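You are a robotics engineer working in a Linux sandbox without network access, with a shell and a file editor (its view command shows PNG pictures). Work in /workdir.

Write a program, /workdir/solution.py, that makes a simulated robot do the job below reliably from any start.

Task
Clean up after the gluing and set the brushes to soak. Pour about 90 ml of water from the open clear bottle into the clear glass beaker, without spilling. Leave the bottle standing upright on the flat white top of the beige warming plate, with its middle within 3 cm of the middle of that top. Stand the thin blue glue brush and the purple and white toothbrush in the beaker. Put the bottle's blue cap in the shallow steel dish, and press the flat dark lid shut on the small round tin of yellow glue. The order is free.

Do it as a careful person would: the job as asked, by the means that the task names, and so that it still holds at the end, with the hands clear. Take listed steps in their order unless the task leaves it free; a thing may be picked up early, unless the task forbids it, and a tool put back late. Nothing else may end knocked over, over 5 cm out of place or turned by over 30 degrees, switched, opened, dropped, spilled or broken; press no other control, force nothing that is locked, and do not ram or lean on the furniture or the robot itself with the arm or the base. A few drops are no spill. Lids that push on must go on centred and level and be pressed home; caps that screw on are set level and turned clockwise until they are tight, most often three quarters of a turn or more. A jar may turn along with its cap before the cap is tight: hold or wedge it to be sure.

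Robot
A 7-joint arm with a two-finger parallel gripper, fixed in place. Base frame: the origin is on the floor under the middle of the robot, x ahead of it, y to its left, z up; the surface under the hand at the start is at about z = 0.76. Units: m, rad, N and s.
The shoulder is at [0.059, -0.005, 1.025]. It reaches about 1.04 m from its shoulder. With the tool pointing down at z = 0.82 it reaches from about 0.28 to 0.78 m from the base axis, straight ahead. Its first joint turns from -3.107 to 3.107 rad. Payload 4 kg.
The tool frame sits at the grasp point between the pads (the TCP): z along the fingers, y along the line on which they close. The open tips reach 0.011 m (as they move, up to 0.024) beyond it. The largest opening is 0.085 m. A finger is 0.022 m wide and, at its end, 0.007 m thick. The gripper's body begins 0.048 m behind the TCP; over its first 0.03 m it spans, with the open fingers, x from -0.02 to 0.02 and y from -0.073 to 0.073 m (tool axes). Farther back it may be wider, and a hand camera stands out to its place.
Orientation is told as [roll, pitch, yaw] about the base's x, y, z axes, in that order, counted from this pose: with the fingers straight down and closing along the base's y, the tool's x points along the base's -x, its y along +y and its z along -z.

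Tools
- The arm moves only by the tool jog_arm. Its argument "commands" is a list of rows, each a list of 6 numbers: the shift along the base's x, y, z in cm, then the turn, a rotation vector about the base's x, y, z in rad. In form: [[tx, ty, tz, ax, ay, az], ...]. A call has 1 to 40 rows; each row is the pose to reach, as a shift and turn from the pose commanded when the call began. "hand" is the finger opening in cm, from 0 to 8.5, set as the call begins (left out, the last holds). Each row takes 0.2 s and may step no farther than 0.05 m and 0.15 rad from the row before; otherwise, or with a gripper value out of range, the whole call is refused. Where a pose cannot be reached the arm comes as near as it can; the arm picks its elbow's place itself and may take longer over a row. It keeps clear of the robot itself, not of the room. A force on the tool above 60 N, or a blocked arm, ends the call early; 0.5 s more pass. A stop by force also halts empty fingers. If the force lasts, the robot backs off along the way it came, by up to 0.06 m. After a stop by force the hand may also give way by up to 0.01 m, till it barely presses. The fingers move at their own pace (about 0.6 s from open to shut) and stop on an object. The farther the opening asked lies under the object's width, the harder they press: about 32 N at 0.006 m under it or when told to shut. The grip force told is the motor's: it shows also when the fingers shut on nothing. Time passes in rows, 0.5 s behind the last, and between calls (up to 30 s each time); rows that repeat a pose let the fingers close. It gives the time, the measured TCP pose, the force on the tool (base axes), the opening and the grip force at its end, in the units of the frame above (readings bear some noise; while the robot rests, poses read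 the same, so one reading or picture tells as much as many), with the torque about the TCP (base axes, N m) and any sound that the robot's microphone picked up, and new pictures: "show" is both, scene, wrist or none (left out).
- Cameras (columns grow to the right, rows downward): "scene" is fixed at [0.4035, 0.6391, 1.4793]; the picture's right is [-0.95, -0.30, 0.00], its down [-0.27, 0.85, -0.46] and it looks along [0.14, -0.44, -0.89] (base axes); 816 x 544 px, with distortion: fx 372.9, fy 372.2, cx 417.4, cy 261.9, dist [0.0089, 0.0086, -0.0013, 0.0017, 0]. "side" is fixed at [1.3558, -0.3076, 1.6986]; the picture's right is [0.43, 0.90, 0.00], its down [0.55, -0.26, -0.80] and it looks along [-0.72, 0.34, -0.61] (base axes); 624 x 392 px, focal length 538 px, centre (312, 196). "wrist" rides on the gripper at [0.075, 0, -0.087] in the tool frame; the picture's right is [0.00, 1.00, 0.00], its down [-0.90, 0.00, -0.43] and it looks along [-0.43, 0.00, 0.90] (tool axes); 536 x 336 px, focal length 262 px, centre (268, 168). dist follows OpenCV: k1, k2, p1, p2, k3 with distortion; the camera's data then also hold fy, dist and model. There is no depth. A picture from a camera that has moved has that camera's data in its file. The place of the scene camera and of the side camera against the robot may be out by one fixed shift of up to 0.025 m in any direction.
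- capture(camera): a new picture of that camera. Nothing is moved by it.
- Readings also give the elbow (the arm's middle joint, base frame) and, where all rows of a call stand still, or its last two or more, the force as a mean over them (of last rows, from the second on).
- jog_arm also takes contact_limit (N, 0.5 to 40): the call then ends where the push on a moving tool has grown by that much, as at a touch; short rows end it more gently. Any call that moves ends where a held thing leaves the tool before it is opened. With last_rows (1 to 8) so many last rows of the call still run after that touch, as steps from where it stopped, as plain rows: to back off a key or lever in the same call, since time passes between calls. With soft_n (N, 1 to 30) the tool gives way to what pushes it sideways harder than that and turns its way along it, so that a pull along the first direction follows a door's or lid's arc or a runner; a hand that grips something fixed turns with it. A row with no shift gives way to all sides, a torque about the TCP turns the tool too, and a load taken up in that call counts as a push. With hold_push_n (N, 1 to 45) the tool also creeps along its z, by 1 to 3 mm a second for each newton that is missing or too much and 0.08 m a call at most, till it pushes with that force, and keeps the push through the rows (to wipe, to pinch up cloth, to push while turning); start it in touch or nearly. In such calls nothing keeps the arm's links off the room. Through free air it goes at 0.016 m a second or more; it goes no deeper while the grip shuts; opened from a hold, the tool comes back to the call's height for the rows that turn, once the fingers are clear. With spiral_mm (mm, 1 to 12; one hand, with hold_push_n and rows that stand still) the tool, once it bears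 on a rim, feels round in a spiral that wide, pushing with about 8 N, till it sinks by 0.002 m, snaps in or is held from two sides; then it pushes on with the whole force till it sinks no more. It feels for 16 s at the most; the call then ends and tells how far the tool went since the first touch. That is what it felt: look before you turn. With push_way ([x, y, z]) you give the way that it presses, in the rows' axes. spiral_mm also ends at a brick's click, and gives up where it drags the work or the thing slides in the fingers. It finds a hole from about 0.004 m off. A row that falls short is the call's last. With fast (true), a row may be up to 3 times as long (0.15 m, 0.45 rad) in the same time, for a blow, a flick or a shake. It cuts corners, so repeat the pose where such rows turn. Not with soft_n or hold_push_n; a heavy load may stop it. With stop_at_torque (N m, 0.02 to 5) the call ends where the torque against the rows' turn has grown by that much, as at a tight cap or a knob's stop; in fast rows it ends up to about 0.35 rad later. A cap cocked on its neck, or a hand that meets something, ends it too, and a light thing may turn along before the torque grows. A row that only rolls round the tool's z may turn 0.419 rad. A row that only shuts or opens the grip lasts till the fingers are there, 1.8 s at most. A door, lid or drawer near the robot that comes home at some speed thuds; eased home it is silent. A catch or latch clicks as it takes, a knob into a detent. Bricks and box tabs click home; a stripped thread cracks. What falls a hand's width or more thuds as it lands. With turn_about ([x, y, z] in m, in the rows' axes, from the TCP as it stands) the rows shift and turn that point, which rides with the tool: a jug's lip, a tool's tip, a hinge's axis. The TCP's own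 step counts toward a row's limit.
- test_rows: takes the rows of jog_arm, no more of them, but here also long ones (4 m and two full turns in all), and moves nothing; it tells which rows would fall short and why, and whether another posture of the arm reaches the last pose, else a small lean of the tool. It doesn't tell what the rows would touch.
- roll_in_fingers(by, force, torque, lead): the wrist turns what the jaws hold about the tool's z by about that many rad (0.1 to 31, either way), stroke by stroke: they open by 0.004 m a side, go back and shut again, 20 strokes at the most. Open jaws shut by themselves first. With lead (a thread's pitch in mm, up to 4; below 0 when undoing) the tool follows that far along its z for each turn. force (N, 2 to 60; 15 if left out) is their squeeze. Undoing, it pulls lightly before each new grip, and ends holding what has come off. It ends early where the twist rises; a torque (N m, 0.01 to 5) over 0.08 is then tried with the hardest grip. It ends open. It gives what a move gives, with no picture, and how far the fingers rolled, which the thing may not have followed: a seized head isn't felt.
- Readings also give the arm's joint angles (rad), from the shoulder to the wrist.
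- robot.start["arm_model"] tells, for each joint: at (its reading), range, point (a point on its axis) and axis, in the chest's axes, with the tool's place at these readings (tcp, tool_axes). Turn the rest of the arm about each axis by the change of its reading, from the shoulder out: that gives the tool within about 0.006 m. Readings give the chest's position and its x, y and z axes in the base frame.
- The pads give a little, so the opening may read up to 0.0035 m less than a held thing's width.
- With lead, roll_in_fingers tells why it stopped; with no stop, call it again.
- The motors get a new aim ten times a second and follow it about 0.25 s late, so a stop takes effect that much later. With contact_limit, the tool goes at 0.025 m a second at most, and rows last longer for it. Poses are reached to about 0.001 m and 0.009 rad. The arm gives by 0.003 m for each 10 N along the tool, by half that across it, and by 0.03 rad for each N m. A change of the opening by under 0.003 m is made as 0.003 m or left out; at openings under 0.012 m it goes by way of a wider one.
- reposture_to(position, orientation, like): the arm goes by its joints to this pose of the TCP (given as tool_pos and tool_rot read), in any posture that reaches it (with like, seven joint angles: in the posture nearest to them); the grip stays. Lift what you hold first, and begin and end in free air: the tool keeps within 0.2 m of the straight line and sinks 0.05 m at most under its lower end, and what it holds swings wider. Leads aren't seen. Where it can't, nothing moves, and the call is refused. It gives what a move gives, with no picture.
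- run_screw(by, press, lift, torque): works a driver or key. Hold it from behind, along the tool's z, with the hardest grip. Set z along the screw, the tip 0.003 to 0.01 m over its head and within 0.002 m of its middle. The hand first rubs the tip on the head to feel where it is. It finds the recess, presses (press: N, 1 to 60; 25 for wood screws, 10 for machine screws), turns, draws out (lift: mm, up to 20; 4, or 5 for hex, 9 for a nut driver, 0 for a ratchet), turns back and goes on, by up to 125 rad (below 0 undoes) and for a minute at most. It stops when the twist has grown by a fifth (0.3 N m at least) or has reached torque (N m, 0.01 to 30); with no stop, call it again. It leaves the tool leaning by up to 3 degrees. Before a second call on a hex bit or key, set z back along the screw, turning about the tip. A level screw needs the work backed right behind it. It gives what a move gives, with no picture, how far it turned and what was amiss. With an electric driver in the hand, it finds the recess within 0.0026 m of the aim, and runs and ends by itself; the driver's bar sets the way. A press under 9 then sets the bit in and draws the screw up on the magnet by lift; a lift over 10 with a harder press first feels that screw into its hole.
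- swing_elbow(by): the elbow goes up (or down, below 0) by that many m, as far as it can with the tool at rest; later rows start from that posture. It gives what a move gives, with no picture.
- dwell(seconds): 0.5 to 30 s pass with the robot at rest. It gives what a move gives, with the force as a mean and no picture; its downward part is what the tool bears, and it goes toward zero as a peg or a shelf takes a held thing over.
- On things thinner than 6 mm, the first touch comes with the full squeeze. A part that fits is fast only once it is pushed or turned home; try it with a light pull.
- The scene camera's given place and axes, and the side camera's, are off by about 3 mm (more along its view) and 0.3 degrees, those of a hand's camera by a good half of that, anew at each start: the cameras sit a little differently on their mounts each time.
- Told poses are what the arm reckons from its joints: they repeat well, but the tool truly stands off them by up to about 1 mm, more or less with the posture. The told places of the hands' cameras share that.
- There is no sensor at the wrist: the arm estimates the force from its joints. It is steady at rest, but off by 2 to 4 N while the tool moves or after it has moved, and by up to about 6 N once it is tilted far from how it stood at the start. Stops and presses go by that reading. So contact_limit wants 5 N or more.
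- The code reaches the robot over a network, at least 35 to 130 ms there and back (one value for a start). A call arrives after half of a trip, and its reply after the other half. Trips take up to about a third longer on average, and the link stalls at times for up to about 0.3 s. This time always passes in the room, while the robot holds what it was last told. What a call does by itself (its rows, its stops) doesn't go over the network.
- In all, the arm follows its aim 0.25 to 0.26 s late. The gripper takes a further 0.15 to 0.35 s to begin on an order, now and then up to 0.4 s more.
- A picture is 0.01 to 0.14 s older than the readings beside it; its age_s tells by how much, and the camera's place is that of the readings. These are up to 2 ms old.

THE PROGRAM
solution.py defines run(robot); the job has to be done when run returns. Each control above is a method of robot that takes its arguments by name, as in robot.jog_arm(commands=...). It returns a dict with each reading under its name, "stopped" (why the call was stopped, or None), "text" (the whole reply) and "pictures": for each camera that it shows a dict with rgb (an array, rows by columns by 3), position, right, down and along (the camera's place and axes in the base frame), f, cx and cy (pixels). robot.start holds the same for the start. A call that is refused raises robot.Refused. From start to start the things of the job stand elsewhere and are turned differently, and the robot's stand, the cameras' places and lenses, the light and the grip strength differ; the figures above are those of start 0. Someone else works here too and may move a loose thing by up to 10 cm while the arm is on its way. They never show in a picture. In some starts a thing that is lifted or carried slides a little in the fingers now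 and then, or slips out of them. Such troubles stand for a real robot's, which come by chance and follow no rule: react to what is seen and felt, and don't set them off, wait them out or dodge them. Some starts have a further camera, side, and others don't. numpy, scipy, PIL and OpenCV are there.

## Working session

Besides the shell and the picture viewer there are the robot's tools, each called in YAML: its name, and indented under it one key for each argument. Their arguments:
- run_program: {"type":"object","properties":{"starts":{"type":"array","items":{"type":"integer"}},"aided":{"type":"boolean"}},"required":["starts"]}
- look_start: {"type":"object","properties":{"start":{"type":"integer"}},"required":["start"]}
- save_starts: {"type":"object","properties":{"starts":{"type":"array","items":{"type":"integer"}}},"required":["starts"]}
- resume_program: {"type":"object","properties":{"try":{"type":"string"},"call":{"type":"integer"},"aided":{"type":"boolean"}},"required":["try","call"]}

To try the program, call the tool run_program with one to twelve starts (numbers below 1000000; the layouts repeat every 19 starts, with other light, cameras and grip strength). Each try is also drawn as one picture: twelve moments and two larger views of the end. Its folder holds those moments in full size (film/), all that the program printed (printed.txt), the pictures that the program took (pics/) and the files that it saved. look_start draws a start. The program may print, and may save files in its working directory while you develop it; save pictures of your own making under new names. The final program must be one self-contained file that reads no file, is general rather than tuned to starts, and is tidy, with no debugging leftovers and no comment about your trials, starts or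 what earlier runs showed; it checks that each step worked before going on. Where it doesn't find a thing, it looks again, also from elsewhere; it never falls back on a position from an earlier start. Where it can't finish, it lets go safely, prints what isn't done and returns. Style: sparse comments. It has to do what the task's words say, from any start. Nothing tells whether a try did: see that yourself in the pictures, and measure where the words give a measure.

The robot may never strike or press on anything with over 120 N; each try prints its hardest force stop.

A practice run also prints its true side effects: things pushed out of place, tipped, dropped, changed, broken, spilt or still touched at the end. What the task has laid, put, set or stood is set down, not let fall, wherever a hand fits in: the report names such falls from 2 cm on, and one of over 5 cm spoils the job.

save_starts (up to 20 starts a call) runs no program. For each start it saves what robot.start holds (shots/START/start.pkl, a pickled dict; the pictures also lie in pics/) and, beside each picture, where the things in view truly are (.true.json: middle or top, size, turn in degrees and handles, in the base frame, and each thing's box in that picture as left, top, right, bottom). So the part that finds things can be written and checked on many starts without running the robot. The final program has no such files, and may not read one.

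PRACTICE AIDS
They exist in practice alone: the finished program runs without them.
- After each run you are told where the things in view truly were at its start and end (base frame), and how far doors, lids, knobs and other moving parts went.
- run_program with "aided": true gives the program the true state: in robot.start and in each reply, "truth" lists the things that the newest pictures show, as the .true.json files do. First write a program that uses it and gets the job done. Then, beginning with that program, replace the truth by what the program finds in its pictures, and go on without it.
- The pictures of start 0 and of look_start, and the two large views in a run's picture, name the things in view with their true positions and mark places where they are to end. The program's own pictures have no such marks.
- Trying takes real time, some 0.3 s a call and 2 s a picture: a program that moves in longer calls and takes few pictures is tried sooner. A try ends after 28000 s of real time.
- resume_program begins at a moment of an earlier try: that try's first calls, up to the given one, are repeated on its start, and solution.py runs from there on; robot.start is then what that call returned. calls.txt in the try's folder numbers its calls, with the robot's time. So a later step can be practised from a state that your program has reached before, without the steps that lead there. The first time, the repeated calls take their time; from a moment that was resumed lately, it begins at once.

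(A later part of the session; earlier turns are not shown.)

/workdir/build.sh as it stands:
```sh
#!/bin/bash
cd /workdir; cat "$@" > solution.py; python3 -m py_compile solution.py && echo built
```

run_program:
  starts: [74002,74005,74008]

```text
start 74002: the program ran to its end; ended at 318 s after 155 calls; force stops 0; side effects: none; picture: runs/034_start74002/film.png
truly, at the start (base frame, m): rinse bottle middle [0.267, 0.22, 0.828], turned -4.0 degrees; lab beaker middle [0.223, 0.407, 0.807], turned -60.0 degrees; warming plate top [0.497, -0.08, 0.834], turned -90.0 degrees; glue brush middle [0.716, 0.301, 0.766], turned 149.0 degrees; toothbrush middle [0.29, 0.49, 0.765], turned 0.0 degrees; cap middle [0.43, 0.47, 0.773], turned -90.0 degrees; screw dish middle [0.417, 0.373, 0.774], turned -97.0 degrees; tin of ultraviolet glue middle [0.769, 0.401, 0.77], turned -52.0 degrees; cell charger plug middle [0.218, 0.15, 0.865], turned 90.0 degrees; cell charger cord middle [0.303, 0.132, 0.775]
truly, at the end (base frame, m): rinse bottle middle [0.267, 0.22, 0.828], turned -4.0 degrees; lab beaker middle [0.223, 0.407, 0.807], turned -60.0 degrees; warming plate top [0.497, -0.08, 0.834], turned -90.0 degrees; glue brush middle [0.712, 0.348, 0.766], turned 1.0 degrees; toothbrush middle [0.408, 0.297, 0.765], turned 0.0 degrees; cap middle [0.43, 0.47, 0.773], turned -90.0 degrees; screw dish middle [0.417, 0.373, 0.774], turned -97.0 degrees; tin of ultraviolet glue middle [0.769, 0.401, 0.77], turned -52.0 degrees; cell charger plug middle [0.218, 0.15, 0.865], turned 90.0 degrees; cell charger cord middle [0.303, 0.132, 0.775]; glue tin lid middle [0.45, 0.24, 0.764], turned -90.0 degrees; alcohol dish middle [0.56, 0.43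, 0.844], slid to -0.0 (shut 0.0, open 0.007); warming plate plug middle [0.218, -0.05, 0.865], turned 90.0 degrees; tool pot middle [0.555, 0.238, 0.809], turned -90.0 degrees; black wiping cloth middle [0.345, 0.602, 0.772], its own corners [[0.283, 0.63, 0.764], [0.294, 0.579, 0.782], [0.388, 0.569, 0.791], [0.41, 0.593, 0.76]], 36% lying open; cell charger middle [0.497, 0.12, 0.774], turned 90.0 degrees
truly, parts that move: alcohol dish slides from 0 (shut) to 7 (open) mm: -0 at the start, -0 to -0 on the way, -0 at the end; cell charger key slides from 0 (shut) to 2 (open) mm: -0 at the start, -0 to -0 on the way, -0 at the end; warming plate dial turns from -90 (shut) to 90 (open) degrees: -90 at the start, -90 to -90 on the way, -90 at the end; ultraviolet box lid turns from 0 (shut) to 100 (open) degrees: -0 at the start, -0 to -0 on the way, -0 at the end; screen cleaner spray trigger turns from 0 (shut) to 20 (open) degrees: -0 at the start, -0 to -0 on the way, -0 at the end; warming plate key slides from 0 (shut) to 2 (open) mm: -0 at the start, -0 to -0 on the way, -0 at the end; ultraviolet lamp box key slides from 0 (shut) to 2 (open) mm: -0 at the start, -0 to -0 on the way, -0 at the end
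glue brush roll +0.19 lean +0.55 force [-0.2 -2.4  2.2] gap 0.0119 laid off by [ 0. -2.] 0.01
glue brush roll -0.00 lean +0.15 force [-0.1 -0.1  1.4] gap 0.0119 laid off by [1. 0.] 0.0
glue brush roll -0.10 lean +0.15 force [-0.3  0.   1.2] gap 0.0119 laid off by [ 1. -0.] 0.0
toothbrush roll +0.20 lean +0.43 force [ 1.2  0.7 -0.5] gap 0.0123 laid off by [-3.  1.] 0.0
toothbrush roll +0.20 lean +0.00 force [-0.7 -2.1  1.2] gap 0.0143 laid off by [ 0. -0.] 0.0

start 74005: the program ran to its end; ended at 293 s after 155 calls; force stops 0; side effects: none; picture: runs/034_start74005/film.png
truly, at the start (base frame, m): rinse bottle middle [0.366, 0.1, 0.828], turned -100.0 degrees; lab beaker middle [0.312, 0.324, 0.807], turned 52.0 degrees; warming plate top [0.547, -0.03, 0.834], turned -90.0 degrees; glue brush middle [0.318, 0.451, 0.766], turned 47.0 degrees; toothbrush middle [0.334, 0.576, 0.765], turned -9.0 degrees; cap middle [0.48, 0.52, 0.773], turned -90.0 degrees; screw dish middle [0.435, 0.4, 0.774], turned -90.0 degrees; tin of ultraviolet glue middle [0.768, 0.264, 0.77], turned -113.0 degrees; cell charger plug middle [0.268, 0.2, 0.865], turned 90.0 degrees; cell charger cord middle [0.353, 0.182, 0.775]; warming plate plug middle [0.268, 0.0, 0.865], turned 90.0 degrees; glue tin lid middle [0.5, 0.29, 0.764], turned -90.0 degrees; cell charger middle [0.547, 0.17, 0.774], turned 90.0 degrees; tool pot middle [0.605, 0.288, 0.809], turned -90.0 degrees; cell charger key middle [0.598, 0.203, 0.786], slid to -0.0 (shut 0.0, open 0.002); warming plate cord middle [0.358, -0.019, 0.774]
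truly, at the end (base frame, m): rinse bottle middle [0.366, 0.1, 0.828], turned -100.0 degrees; lab beaker middle [0.312, 0.324, 0.807], turned 52.0 degrees; warming plate top [0.547, -0.03, 0.834], turned -90.0 degrees; glue brush middle [0.321, 0.484, 0.766], turned 60.0 degrees; toothbrush middle [0.591, 0.409, 0.765], turned 1.0 degrees; cap middle [0.48, 0.52, 0.773], turned -90.0 degrees; screw dish middle [0.435, 0.4, 0.774], turned -90.0 degrees; tin of ultraviolet glue middle [0.768, 0.264, 0.77], turned -113.0 degrees; alcohol dish middle [0.61, 0.48, 0.844], slid to -0.0 (shut 0.0, open 0.007); cell charger plug middle [0.268, 0.2, 0.865], turned 90.0 degrees; alcohol dispenser middle [0.61, 0.48, 0.797], turned -90.0 degrees; glue tin lid middle [0.5, 0.29, 0.764], turned -90.0 degrees; tool pot middle [0.605, 0.288, 0.809], turned -90.0 degrees; black wiping cloth middle [0.395, 0.652, 0.772], its own corners [[0.333, 0.68, 0.764], [0.344, 0.629, 0.782], [0.438, 0.619, 0.791], [0.46, 0.643, 0.76]], 36% lying open; cell charger cord middle [0.353, 0.182, 0.775]; cell charger key middle [0.598, 0.203, 0.786], slid to -0.0 (shut 0.0, open 0.002)
truly, parts that move: cell charger key slides from 0 (shut) to 2 (open) mm: -0 at the start, -0 to -0 on the way, -0 at the end; warming plate dial turns from -90 (shut) to 90 (open) degrees: -90 at the start, -90 to -90 on the way, -90 at the end; ultraviolet box lid turns from 0 (shut) to 100 (open) degrees: -0 at the start, -0 to -0 on the way, -0 at the end; screen cleaner spray trigger turns from 0 (shut) to 20 (open) degrees: -0 at the start, -0 to -0 on the way, -0 at the end; alcohol dish slides from 0 (shut) to 7 (open) mm: -0 at the start, -0 to -0 on the way, -0 at the end; warming plate key slides from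 0 (shut) to 2 (open) mm: -0 at the start, -0 to -0 on the way, -0 at the end; ultraviolet lamp box key slides from 0 (shut) to 2 (open) mm: -0 at the start, -0 to -0 on the way, -0 at the end
glue brush roll -0.20 lean +0.00 force [-1.6  0.6  2.2] gap 0.0120 laid off by [1. 1.] 0.0
glue brush roll +0.20 lean -0.00 force [-0.7 -0.2  2.4] gap 0.0120 laid off by [1. 1.] 0.0
glue brush roll -0.10 lean +0.00 force [-1.   0.3  2.2] gap 0.0120 laid off by [ 1. -0.] 0.0
toothbrush roll +0.19 lean -0.00 force [-0.9  0.5  2.3] gap 0.0140 laid off by [1. 2.] -0.02
toothbrush roll +0.20 lean +0.43 force [-1.8  0.3  0.3] gap 0.0135 laid off by [-0. -0.] 0.0

start 74008: the program ran to its end; ended at 317 s after 156 calls; force stops 0; side effects: none; picture: runs/034_start74008/film.png
truly, at the start (base frame, m): rinse bottle middle [0.4, 0.162, 0.828], turned -140.0 degrees; lab beaker middle [0.269, 0.289, 0.807], turned 74.0 degrees; warming plate top [0.547, -0.13, 0.834], turned -90.0 degrees; glue brush middle [0.543, 0.388, 0.766], turned -85.0 degrees; toothbrush middle [0.34, 0.44, 0.765], turned 0.0 degrees; cap middle [0.48, 0.42, 0.773], turned -90.0 degrees; screw dish middle [0.444, 0.306, 0.774], turned 50.0 degrees; tin of ultraviolet glue middle [0.716, 0.095, 0.77], turned 63.0 degrees; warming plate plug middle [0.268, -0.1, 0.865], turned 90.0 degrees; cell charger plug middle [0.268, 0.1, 0.865], turned 90.0 degrees; warming plate cord middle [0.358, -0.119, 0.774]; warming plate middle [0.547, -0.13, 0.797], turned 90.0 degrees; ultraviolet lamp box plug middle [0.268, -0.37, 0.865], turned 90.0 degrees; cell charger cord middle [0.353, 0.082, 0.775]
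truly, at the end (base frame, m): rinse bottle middle [0.4, 0.162, 0.828], turned -140.0 degrees; lab beaker middle [0.269, 0.289, 0.807], turned 74.0 degrees; warming plate top [0.547, -0.13, 0.834], turned -90.0 degrees; glue brush middle [0.307, 0.36, 0.766], turned -29.0 degrees; toothbrush middle [0.532, 0.33, 0.765], turned 91.0 degrees; cap middle [0.48, 0.42, 0.773], turned -90.0 degrees; screw dish middle [0.444, 0.306, 0.774], turned 50.0 degrees; tin of ultraviolet glue middle [0.716, 0.095, 0.77], turned 63.0 degrees; alcohol dish middle [0.61, 0.38, 0.844], slid to -0.0 (shut 0.0, open 0.007); glue tin lid middle [0.5, 0.19, 0.764], turned -90.0 degrees; tool pot middle [0.605, 0.188, 0.809], turned -90.0 degrees; cell charger plug middle [0.268, 0.1, 0.865], turned 90.0 degrees; alcohol dispenser middle [0.61, 0.38, 0.797], turned -90.0 degrees; cell charger key middle [0.598, 0.103, 0.786], slid to -0.0 (shut 0.0, open 0.002); cell charger cord middle [0.353, 0.082, 0.775]; cell charger middle [0.547, 0.07, 0.774], turned 90.0 degrees
truly, parts that move: alcohol dish slides from 0 (shut) to 7 (open) mm: -0 at the start, -0 to -0 on the way, -0 at the end; cell charger key slides from 0 (shut) to 2 (open) mm: -0 at the start, -0 to -0 on the way, -0 at the end; ultraviolet box lid turns from 0 (shut) to 100 (open) degrees: -0 at the start, -0 to -0 on the way, -0 at the end; warming plate dial turns from -90 (shut) to 90 (open) degrees: -90 at the start, -90 to -90 on the way, -90 at the end; screen cleaner spray trigger turns from 0 (shut) to 20 (open) degrees: -0 at the start, -0 to -0 on the way, -0 at the end; warming plate key slides from 0 (shut) to 2 (open) mm: -0 at the start, -0 to -0 on the way, -0 at the end; ultraviolet lamp box key slides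 from 0 (shut) to 2 (open) mm: -0 at the start, -0 to -0 on the way, -0 at the end
glue brush roll +0.20 lean +0.42 force [-0.4  1.9  3.6] gap 0.0101 laid off by [-2. -2.] 0.03
glue brush roll -0.20 lean +0.29 force [-0.8 -1.9  4.3] gap 0.0105 laid off by [ 1. -2.] 0.02
glue brush roll +0.10 lean +0.56 force [ 1.2 -1.1  1. ] gap 0.0113 laid off by [ 1. -4.] 0.03
toothbrush roll +0.20 lean +0.14 force [1.4 1.2 3.6] gap 0.0133 laid off by [ 0. -4.] -0.0
toothbrush roll -0.20 lean -0.15 force [2.  0.1 1.5] gap 0.0140 laid off by [ 1. -4.] -0.0
```

```bash
cd /workdir && ./build.sh src/[a-z]_*.py && python3 unused.py; cp solution.py bak/solution_035.py; rm -rf bak/src_035; cp -r src bak/src_035; wc -l solution.py; cat src/a_head.py src/c_view.py src/f_bench.py
```

```text
built
unused local yellow {'r'}
unused local pale {'g'}
unused def run
1796 lines; longest 132
1795 solution.py
"""Pour the rinse water, park the bottle, soak the brushes, put the cap away and shut the glue tin."""
import copy
from collections import namedtuple
from contextlib import suppress
from functools import partial

import cv2
import numpy as np
from scipy import ndimage, optimize
from scipy.spatial.transform import Rotation

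TABLE = 0.76
UP = np.array([0.0, 0.0, 1.0])
TOOL_DOWN = np.diag([-1.0, 1.0, -1.0])
POLE = np.array([-0.035, 0.158])
CAMERA_AT = np.array([0.075, 0.0, -0.087])
CAMERA_TILT = 0.4456
CAMERA_AXES = np.array([[0.0, 1.0, 0.0], [-0.9024, 0.0, -0.431], [-0.431, 0.0, 0.9024]])


class Failed(Exception):
    """A step did not work."""


class NoWay(Failed):
    """The arm can't get there without touching something."""


# ---------------------------------------------------------------- geometry

def turn(vector):
    vector = np.asarray(vector, float)
    return Rotation.from_rotvec(vector.reshape(-1, 3)).as_matrix().reshape(vector.shape[:-1] + (3, 3))


def turn_of(matrix):
    return Rotation.from_matrix(matrix.reshape(-1, 3, 3)).as_rotvec().reshape(matrix.shape[:-1])


def about_z(angle):
    return turn(np.multiply.outer(angle, UP))


def about_y(angle):
    return turn(np.multiply.outer(angle, [0.0, 1.0, 0.0]))


def heading(angle):
    return np.stack([np.cos(angle), np.sin(angle), np.zeros_like(angle, float)], -1)


def bearing(vector):
    return np.arctan2(vector[..., 1], vector[..., 0])


def wrap(angle):
    return (angle + np.pi) % (2 * np.pi) - np.pi


def norm(vector):
    return np.linalg.norm(vector, axis=-1)


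def unit(vector):
    return vector / np.maximum(norm(vector), 1e-12)[..., None]


def apply(matrix, vector):
    return (matrix @ np.asarray(vector, float)[..., None])[..., 0]


def flipped(matrix):
    return np.swapaxes(matrix, -1, -2)


def at_height(xy, height):
    return np.array([xy[0], xy[1], TABLE]) + np.multiply.outer(height, UP)


def hand_frame(head, lean):
    """Tool axes with the camera on the side of `head` and the fingers leaning that way."""
    return about_z(head) @ about_y(-np.asarray(lean, float)) @ np.diag([1.0, -1.0, -1.0])


def grid(*axes):
    return [a.ravel() for a in np.meshgrid(*axes, indexing="ij")]


def between(a, b, count):
    """Poses on the straight way from a to b, without a itself."""
    spin = turn_of(b[1] @ flipped(a[1]))
    return [(a[0] + (b[0] - a[0]) * s, turn(spin * s) @ a[1]) for s in np.arange(1, count + 1) / count]


def line(a, b, step=0.04, angle=0.12):
    spin = norm(turn_of(b[1] @ flipped(a[1])))
    return between(a, b, max(1, int(np.ceil(max(np.max(norm(b[0] - a[0])) / step, np.max(spin) / angle)))))


def route(poses, step=0.04, angle=0.12):
    return [poses[0]] + [p for a, b in zip(poses, poses[1:]) for p in line(a, b, step, angle)]


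def raised(pose, by):
    return pose[0] + np.multiply.outer(by, UP), pose[1]


def backed(pose, by):
    return pose[0] - by * pose[1][..., 2], pose[1]


def nodded(pose, by):
    """The hand leans less by that angle."""
    return pose[0], pose[1] @ about_y(-np.asarray(by))


def spun(pose, by):
    return pose[0], pose[1] @ about_z(by)


def compose(a, b):
    return a[0] + apply(a[1], b[0]), a[1] @ b[1]


def inverse(pose):
    return -apply(flipped(pose[1]), pose[0]), flipped(pose[1])


def take(pose, index):
    return pose[0][index] if pose[0].ndim > 1 else pose[0], pose[1][index] if pose[1].ndim > 2 else pose[1]


def sighting(frame, point, depth, right=0.0, up=0.0):
    """The tool pose from which the hand camera sees the point that far off its middle."""
    ray = np.stack(np.broadcast_arrays(right, -up, 1.0), -1) @ CAMERA_AXES
    return point - apply(frame, CAMERA_AT + depth * ray), frame


# ---------------------------------------------------------------- pictures

class Patch:
    """A level grid over the bench; rows run along x, columns along y."""

    def __init__(self, low, high, cell):
        self.low, self.cell = np.array(low, float), cell
        self.shape = tuple(np.round((np.array(high) - self.low) / cell).astype(int) + 1)

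    @classmethod
    def around(cls, xy, half, cell):
        return cls(np.array(xy[:2]) - half, np.array(xy[:2]) + half, cell)

    def place(self, index):
        return self.low + np.array(index, float) * self.cell

    def places(self):
        return self.place(np.moveaxis(np.indices(self.shape), 0, -1))

    def peak(self, score):
        """Place and value of the highest score, between the cells."""
        index = np.array(np.unravel_index(np.argmax(score), score.shape))
        near = np.pad(score, 1, mode="edge")[index[0]:index[0] + 3, index[1]:index[1] + 3]
        shift = [0.5 * (a - c) / min(a - 2 * b + c, -1e-9) for a, b, c in (near[:, 1], near[1])]
        return self.place(index + np.clip(shift, -0.5, 0.5)), float(near[1, 1])


class View:
    """A picture of the hand camera, without the fingers."""

    def __init__(self, picture, pose, gap, mount=(0.0, 0.0, 0.0)):
        self.shot = picture, pose, gap
        self.rgb = np.ascontiguousarray(picture["rgb"]).astype(np.float32)
        self.position = picture["position"] + pose[1] @ mount
        axes = np.array([picture["right"], picture["down"], picture["along"]], float)
        self.focal = picture["f"]
        lens = np.array([[self.focal, 0, picture["cx"] - 0.5], [0, self.focal, picture["cy"] - 0.5], [0, 0, 1]])
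        self.matrix = lens @ axes
        self.free = np.ones(self.rgb.shape[:2], np.float32)
        for outline in finger_outlines(gap):
            self.hide(pose[0] + outline @ pose[1].T)

    def hide(self, points):
        cv2.fillConvexPoly(self.free, cv2.convexHull(np.round(self.pixels(points)).astype(np.int32)), 0)

    def without(self, points):
        other = copy.copy(self)
        other.free = self.free.copy()
        other.hide(points)
        return other

    def pixels(self, points):
        local = (points - self.position) @ self.matrix.T
        return local[..., :2] / np.maximum(local[..., 2:], 1e-3)

    def flat(self, image, patch, height):
        """The picture as it would lie on a level plane at that height."""
        origin = at_height(patch.low, height) - self.position
        warp = self.matrix @ np.array([[0, patch.cell, 0], [patch.cell, 0, 0], origin]).T
        return cv2.warpPerspective(image, warp, patch.shape[::-1], flags=cv2.INTER_LINEAR | cv2.WARP_INVERSE_MAP)

    def seen(self, patch, height):
        return (self.flat(self.free, patch, height) > 0.99).astype(np.float32)

    @staticmethod
    def sample(image, pixels):
        rows = pixels.astype(np.float32).reshape(len(pixels) if pixels.ndim > 2 else 1, -1, 2)
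        values = cv2.remap(image, rows[..., 0], rows[..., 1], cv2.INTER_LINEAR)
        return values.reshape(pixels.shape[:-1] + image.shape[2:])

    def at(self, image, points):
        return self.sample(image, self.pixels(points))


def finger_outlines(gap):
    tip, half = tip_reach(gap), gap / 2
    parts = [(0.013, half - 0.002, half + 0.01, tip - 0.04, tip + 0.002),
             (0.015, half - 0.002, half + 0.03, tip - 0.052, tip - 0.036),
             (0.021, half * 0.8, half + 0.04, -0.065, tip - 0.053), (0.02, 0, 0.06, -0.08, -0.06)]
    return [np.stack(grid([-x, x], [s * a, s * b], [c, d]), -1) for x, a, b, c, d in parts for s in (-1, 1)]


def edge_field(image, floor=2.0):
    """Twice the direction of the edge at each cell, as a vector that is long where the edge is clear."""
    dx, dy = (cv2.Scharr(image, -1, a, 1 - a, scale=1 / 32) for a in (0, 1))
    xx, yy, xy = (cv2.GaussianBlur((a * b).mean(-1), (0, 0), 0.8) for a, b in ((dx, dx), (dy, dy), (dx, dy)))
    return (xx - yy) / (xx + yy + floor ** 2), 2 * xy / (xx + yy + floor ** 2)


def ring_kernel(radius, cell, width=0.7):
    size = int(radius / cell) + 3
    x, y = np.mgrid[-size:size + 1, -size:size + 1]
    weight = np.exp(-0.5 * ((np.hypot(x, y) - radius / cell) / width) ** 2)
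    return (weight / weight.sum()).astype(np.float32), 2 * np.arctan2(y, x).astype(np.float32)


def spread(image, kernel):
    return cv2.filter2D(image, -1, kernel, borderType=cv2.BORDER_CONSTANT)


def ring_votes(views, patch, radius, height):
    """Sum over the views of how well a level ring about each cell lies on edges, and the number of those views."""
    weight, angle = ring_kernel(radius, patch.cell)
    total, count = np.zeros(patch.shape, np.float32), np.zeros(patch.shape, np.float32)
    for view in views:
        seen = cv2.erode(view.seen(patch, height), np.ones((5, 5)))
        if not seen.any():
            continue
        box = ndimage.find_objects(seen.astype(int))[0]
        cosine, sine = edge_field(view.flat(view.rgb, patch, height)[box])
        seen = seen[box]
        total[box] += spread(cosine * seen, weight * np.cos(angle)) + spread(sine * seen, weight * np.sin(angle))
        count[box] += spread(seen, weight)
    return total, count


# ---------------------------------------------------------------- knowing the bench

Spot = namedtuple("Spot", "xy angle lift", defaults=[0.0, 0.0])
BENCH = (0.12, -0.75), (1.02, 0.8)
HEADS = np.arange(24) * np.pi / 12
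OPEN = 0.085
RISES = [0.0, 0.05, 0.11]


def cell_for(name):
    return 0.003 if name in STICK else 0.0015


def body_balls(name):
    """Balls that cover a thing, in its own frame."""
    if name in STICK:
        return np.array([(x, 0, 0, 0.007) for x in np.arange(0.005, STICK[name].length, 0.012)])
    radius, height = ROUND[name][:2]
    if name != "bottle":
        return np.c_[circle(radius - height / 2, height / 2, 10), np.full(10, height / 2)]
    walls = np.concatenate([circle(radius - 0.012, h, 8) for h in (0.012, 0.045, 0.08)])
    return np.r_[np.c_[walls, np.full(24, 0.012)], [[0, 0, 0.12, 0.02]]]


def with_load(balls, name, held):
    body = body_balls(name)
    return np.r_[balls, np.c_[placed(held, body[:, :3]), body[:, 3]]]


def place_at(name, spot):
    return at_height(spot.xy, spot.lift + (0.006 if name in STICK else 0.0)), about_z(spot.angle)


class Bench(Arm):
    """Keeps track of where the things are."""

    def __init__(self, robot):
        super().__init__(robot)
        self.spots, self.stale, self.trail, self.ground = {}, set(), [], []
        self.load = self.held = self.plate = self.view = None
        self.mount, self.sighted = np.zeros(3), False

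    def look(self):
        return View(self.robot.capture(camera="wrist")["pictures"]["wrist"], self.measured(), self.gap, self.mount)

    def look_past_load(self):
        self.view = self.look()
        return self.view.without(placed(self.pose, self.load_corners())) if self.load else self.view

    def load_corners(self):
        balls = with_load(np.zeros((0, 4)), self.load, self.held)
        return (balls[:, None, :3] + 1.1 * balls[:, None, 3:] * np.r_[np.eye(3), -np.eye(3)]).reshape(-1, 3)

    def place_of(self, name):
        return place_at(name, self.spots[name])

    def note(self, name, spot):
        self.spots[name] = spot
        self.stale.discard(name)
        if name in STICK:
            steps = np.linspace(0.005, STICK[name].length - 0.005, 14)
            parts = [(spot.xy + s * heading(spot.angle)[:2], 0.008, 0.016) for s in steps]
        elif name == "bottle":
            parts = [(spot.xy, 0.036, 0.1), (spot.xy, 0.021, 0.137)]
        elif name == "dispenser":
            corners = spot.xy + 0.028 * heading(spot.angle + np.arange(1, 8, 2) * np.pi / 4)[:, :2]
            parts = [(spot.xy, 0.03, 0.076), (spot.xy, 0.025, 0.093)] + [(xy, 0.011, 0.076) for xy in corners]
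        else:
            parts = [(spot.xy, *ROUND[name][:2])]
        self.room.cylinders[name] = [(xy, radius, top + spot.lift) for xy, radius, top in parts]
        if name != "bottle":
            self.ground += [xy + circle(radius, 0.0, 8)[:, :2] for xy, radius, _ in parts]

    def known(self, name):
        return name in self.spots and name not in self.stale

    def lying(self, name):
        """True if the thing is known to be on the bench itself."""
        return self.known(name) and not self.spots[name].lift

    def best_round(self, name, views, patch, lift):
        """Place and score of a round thing: clear of the others but not far off, and rather where it was before."""
        kind, places = ROUND[name], patch.places()
        others = [other for other in ROUND if other not in (name, self.load) and not lift
                  and (self.lying(other) or other == "bottle" and self.known(other))]
        score = plain = round_score(views, patch, kind, lift)
        if others and len(views) < 3:
            for other in others:
                radius, height = ROUND[other][:2]
                outline = placed(self.place_of(other), np.r_[circle(radius, 0.0), circle(radius, height)])
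                views = [view.without(outline) for view in views]
            score = round_score(views, patch, kind, lift)
        if others:
            apart = np.min([norm(places - self.spots[other].xy) - ROUND[other].radius for other in others], 0)
            score = score * (apart > 0.6 * kind.radius) * np.interp(apart, [0.3, 0.5], [1.0, 0.7])
        near = patch.peak(plain * (norm(places - self.spots[name].xy) < 0.012)) if name in self.spots else (None, -1)
        return near if near[1] > 0.65 * score.max() else patch.peak(score)

    def detect(self, name, views, patch, margin=0.0, lift=0.0):
        """Notes the thing if the views show it in the patch."""
        if name in STICK:
            score, xy, angle = find_stick(views, patch, STICK[name], self.spots.get(name, Spot(None)).angle)
            least = 0.28
        else:
            (xy, score), angle, least = self.best_round(name, views, patch, lift), 0.0, ROUND[name].least
        if score > least + margin:
            self.note(name, Spot(xy, angle, lift))
        else:
            self.stale.add(name)
        return score > least + margin

    def confirm(self, name):
        """Takes one look at the place where the thing should be, and around it."""
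        xy, angle, lift = self.spots[name]
        views = [self.look_past_load()]
        if name in STICK:
            return self.detect(name, views, Patch.around(xy + STICK[name].handle / 2 * heading(angle)[:2], 0.17, 0.002), 0.05)
        return self.detect(name, views, Patch.around(xy, ROUND[name].radius + 0.13, 0.001), 0.05, lift)

    def scan_poses(self, turned=0.0):
        arcs = [(0.41, 0.15, np.linspace(1.27, -1.13, 7)), (0.53, CAMERA_TILT, np.linspace(-0.87, 1.5, 8)),
                (0.7, CAMERA_TILT, np.linspace(0.8, -0.5, 5))]
        for distance, lean, heads in arcs:
            for head in heads + turned:
                frame = hand_frame(head, lean)
                yield at_height(self.kin.shoulder, 0.43) + distance * heading(head) - frame @ CAMERA_AT, frame

    def scan(self, poses):
        if self.load == "bottle":
            raise Failed("the bottle has to be set down for a look round")
        views = []
        for pose in poses:
            if self.reposture(pose, self.kin.posture(pose, np.zeros(1))[0]):
                views.append(self.look_past_load())
        if not views:
            raise Failed("the arm can't get a view of the bench")
        return views

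    def seek(self, name, views):
        """Notes the thing wherever it is on the bench. A stick is first sought near the other things: pens look alike."""
        areas, known = [BENCH], [spot.xy for spot in self.spots.values()]
        if name in STICK and known:
            areas.insert(0, np.clip([np.min(known, 0) - 0.3, np.max(known, 0) + 0.3], *BENCH))
        return any(self.detect(name, views, Patch(*area, cell_for(name))) for area in areas)

    def survey(self):
        views, names = [], [*ROUND, *STICK]
        for turned in (0.0, 0.17):
            views += self.scan(self.scan_poses(turned))
            self.mount = mount_error(views)
            views = [View(*view.shot, self.mount) for view in views]
            for name in names:
                if name not in self.spots:
                    self.seek(name, views)
            score, angle, xy = find_plate(views, Patch(*BENCH, 0.003))
            self.plate = xy if score > PLATE_LEAST else None
            if self.plate is not None and set(names) <= {"pot", "dispenser", *self.spots}:
                break
        if "dispenser" in self.spots:
            self.note("dispenser", self.spots["dispenser"]._replace(angle=angle))
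        loose = [part[:2] for parts in self.room.cylinders.values() for part in parts]
        patch = Patch(*BENCH, 0.0025)
        self.room.furnish(patch, fixtures(views, patch, loose, xy[0] - 0.15))

    def search(self, name):
        """Looks for a thing that isn't where it was: near by first, then all over the bench."""
        if name in self.spots:
            xy = self.spots[name].xy
            poses = list(self.scan_poses())
            nearest = sorted(np.argsort([norm(p[:2] - xy) for p, _ in poses])[:6])
            if self.detect(name, self.scan([poses[i] for i in nearest]), Patch.around(xy, 0.27, cell_for(name))):
                return
        if not self.seek(name, self.scan(self.scan_poses(0.08))):
            raise Failed(f"the {name} is nowhere to be seen")

    def need(self, *names):
        for name in names:
            if not self.known(name):
                self.search(name)

    def inspect(self, point):
        """Two views from above, a little to either side."""
        head, lean = grid(HEADS, [0.15, 0.3, CAMERA_TILT, 0.6])
        poses = [self.overhead(sighting(hand_frame(head, lean), point, 0.32, side, 0.15)) for side in (-0.2, 0.2)]
        away = norm(poses[0][0] + apply(poses[0][1], CAMERA_AT) - point - 0.3 * UP)
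        cost = 2 * away + 0.05 * np.abs(wrap(head - bearing(point)))
        _, (_, second) = self.set_out([Leg(pose, hand_balls(OPEN)) for pose in poses], cost)
        views = [self.look()]
        self.go(second)
        return views + [self.look()]

    def revisit(self, name, height):
        """Two views of a vessel, wherever it stands by now."""
        for _ in range(3):
            self.need(name)
            xy = self.spots[name].xy
            views = self.inspect(at_height(xy, height))
            if not self.detect(name, views, Patch.around(xy, 0.07, 0.0015)) or norm(self.spots[name].xy - xy) > 0.012:
                self.search(name)
            if norm(self.spots[name].xy - xy) < 0.012:
                return views
        raise Failed(f"the {name} doesn't stay where it was seen")

    def step_to(self, *poses, **options):
        self.trail += [self.pose, *poses[:-1]]
        self.go(*poses, **options)

    def retreat(self):
        while self.trail:
            self.go(self.trail[-1], step=0.025 if self.load == "bottle" else 0.035)
            self.trail.pop()

    def carry_low(self, legs, cost):
        """Sets out from here on a low way, round the tall things, in place of the first leg. Goes up if there is none."""
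        scores = np.full(len(cost), IMPOSSIBLE)
        for index, _, _, score in self.ways(legs, cost):
            scores[index] = score
        swing = norm(turn_of(legs[1].pose[1] @ self.pose[1].T))
        index, aside, rise = grid(np.flatnonzero((scores > scores.max() - 0.3) & (swing < 3.0)), np.arange(-3, 4) * 0.06, RISES)
        wide, legs = legs[0].balls + [0, 0, 0, 0.01], [leg._replace(pose=take(leg.pose, index)) for leg in legs[1:]]
        across = (legs[0].pose[0] - self.pose[0]) * [1, 1, 0]
        first = self.pose[0] + aside[:, None] * heading(bearing(across) + np.pi / 2) + rise[:, None] * UP
        beneath = np.linspace(first, first + across, 12, axis=1) * [1, 1, 0] + (TABLE + 0.05) * UP
        cost = 4 * rise + np.abs(aside) + 0.5 * (self.room.clearance(beneath, 0.02) < 0) - scores[index]
        detour = [Leg((first, self.pose[1]), wide), Leg((first + across, legs[0].pose[1]), wide)]
        for choice, poses, _, _ in self.ways(detour + legs, cost, from_here=True):
            for pose in poses[:2]:
                self.step_to(pose, step=0.025)
            return index[choice], poses[1:]
        return self.retreat()

    def approach(self, name, plan, looks=1):
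        """Moves the first legs of a plan, with a look at the thing after each. Returns the choice and the other legs."""
        blind = []
        for _ in range(4):
            self.need(name)
            planned, shift = self.place_of(name), (np.zeros(3), np.eye(3))
            legs, cost, *leads_on = plan()
            cost = cost + sum(norm(turn_of(legs[1].pose[1] @ frame.T)) < 0.4 for frame in blind)
            low = self.carry_low(legs, cost) if self.trail else None
            index, poses = low or self.set_out(legs, cost, *leads_on, steady=self.load == "bottle")
            for pose in poses[1:looks + 1]:
                self.step_to(compose(shift, pose))
                if not self.confirm(name):
                    blind.append(pose[1])
                    break
                seen = self.place_of(name)
                shift = compose(seen, inverse(planned))
                clear = min(self.room.hand_clearance(compose(shift, p), *leg[1:]) for p, leg in zip(poses[1:], legs[1:]))
                if norm(seen[0] - planned[0]) > 0.012 or norm(turn_of(shift[1])) > 0.12 or clear < -0.002:
                    break
            else:
                return index, [compose(shift, pose) for pose in poses[looks + 1:]]
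            self.retreat()
        self.stale.add(name)
        raise Failed(f"the {name} doesn't stay where it was seen")
```

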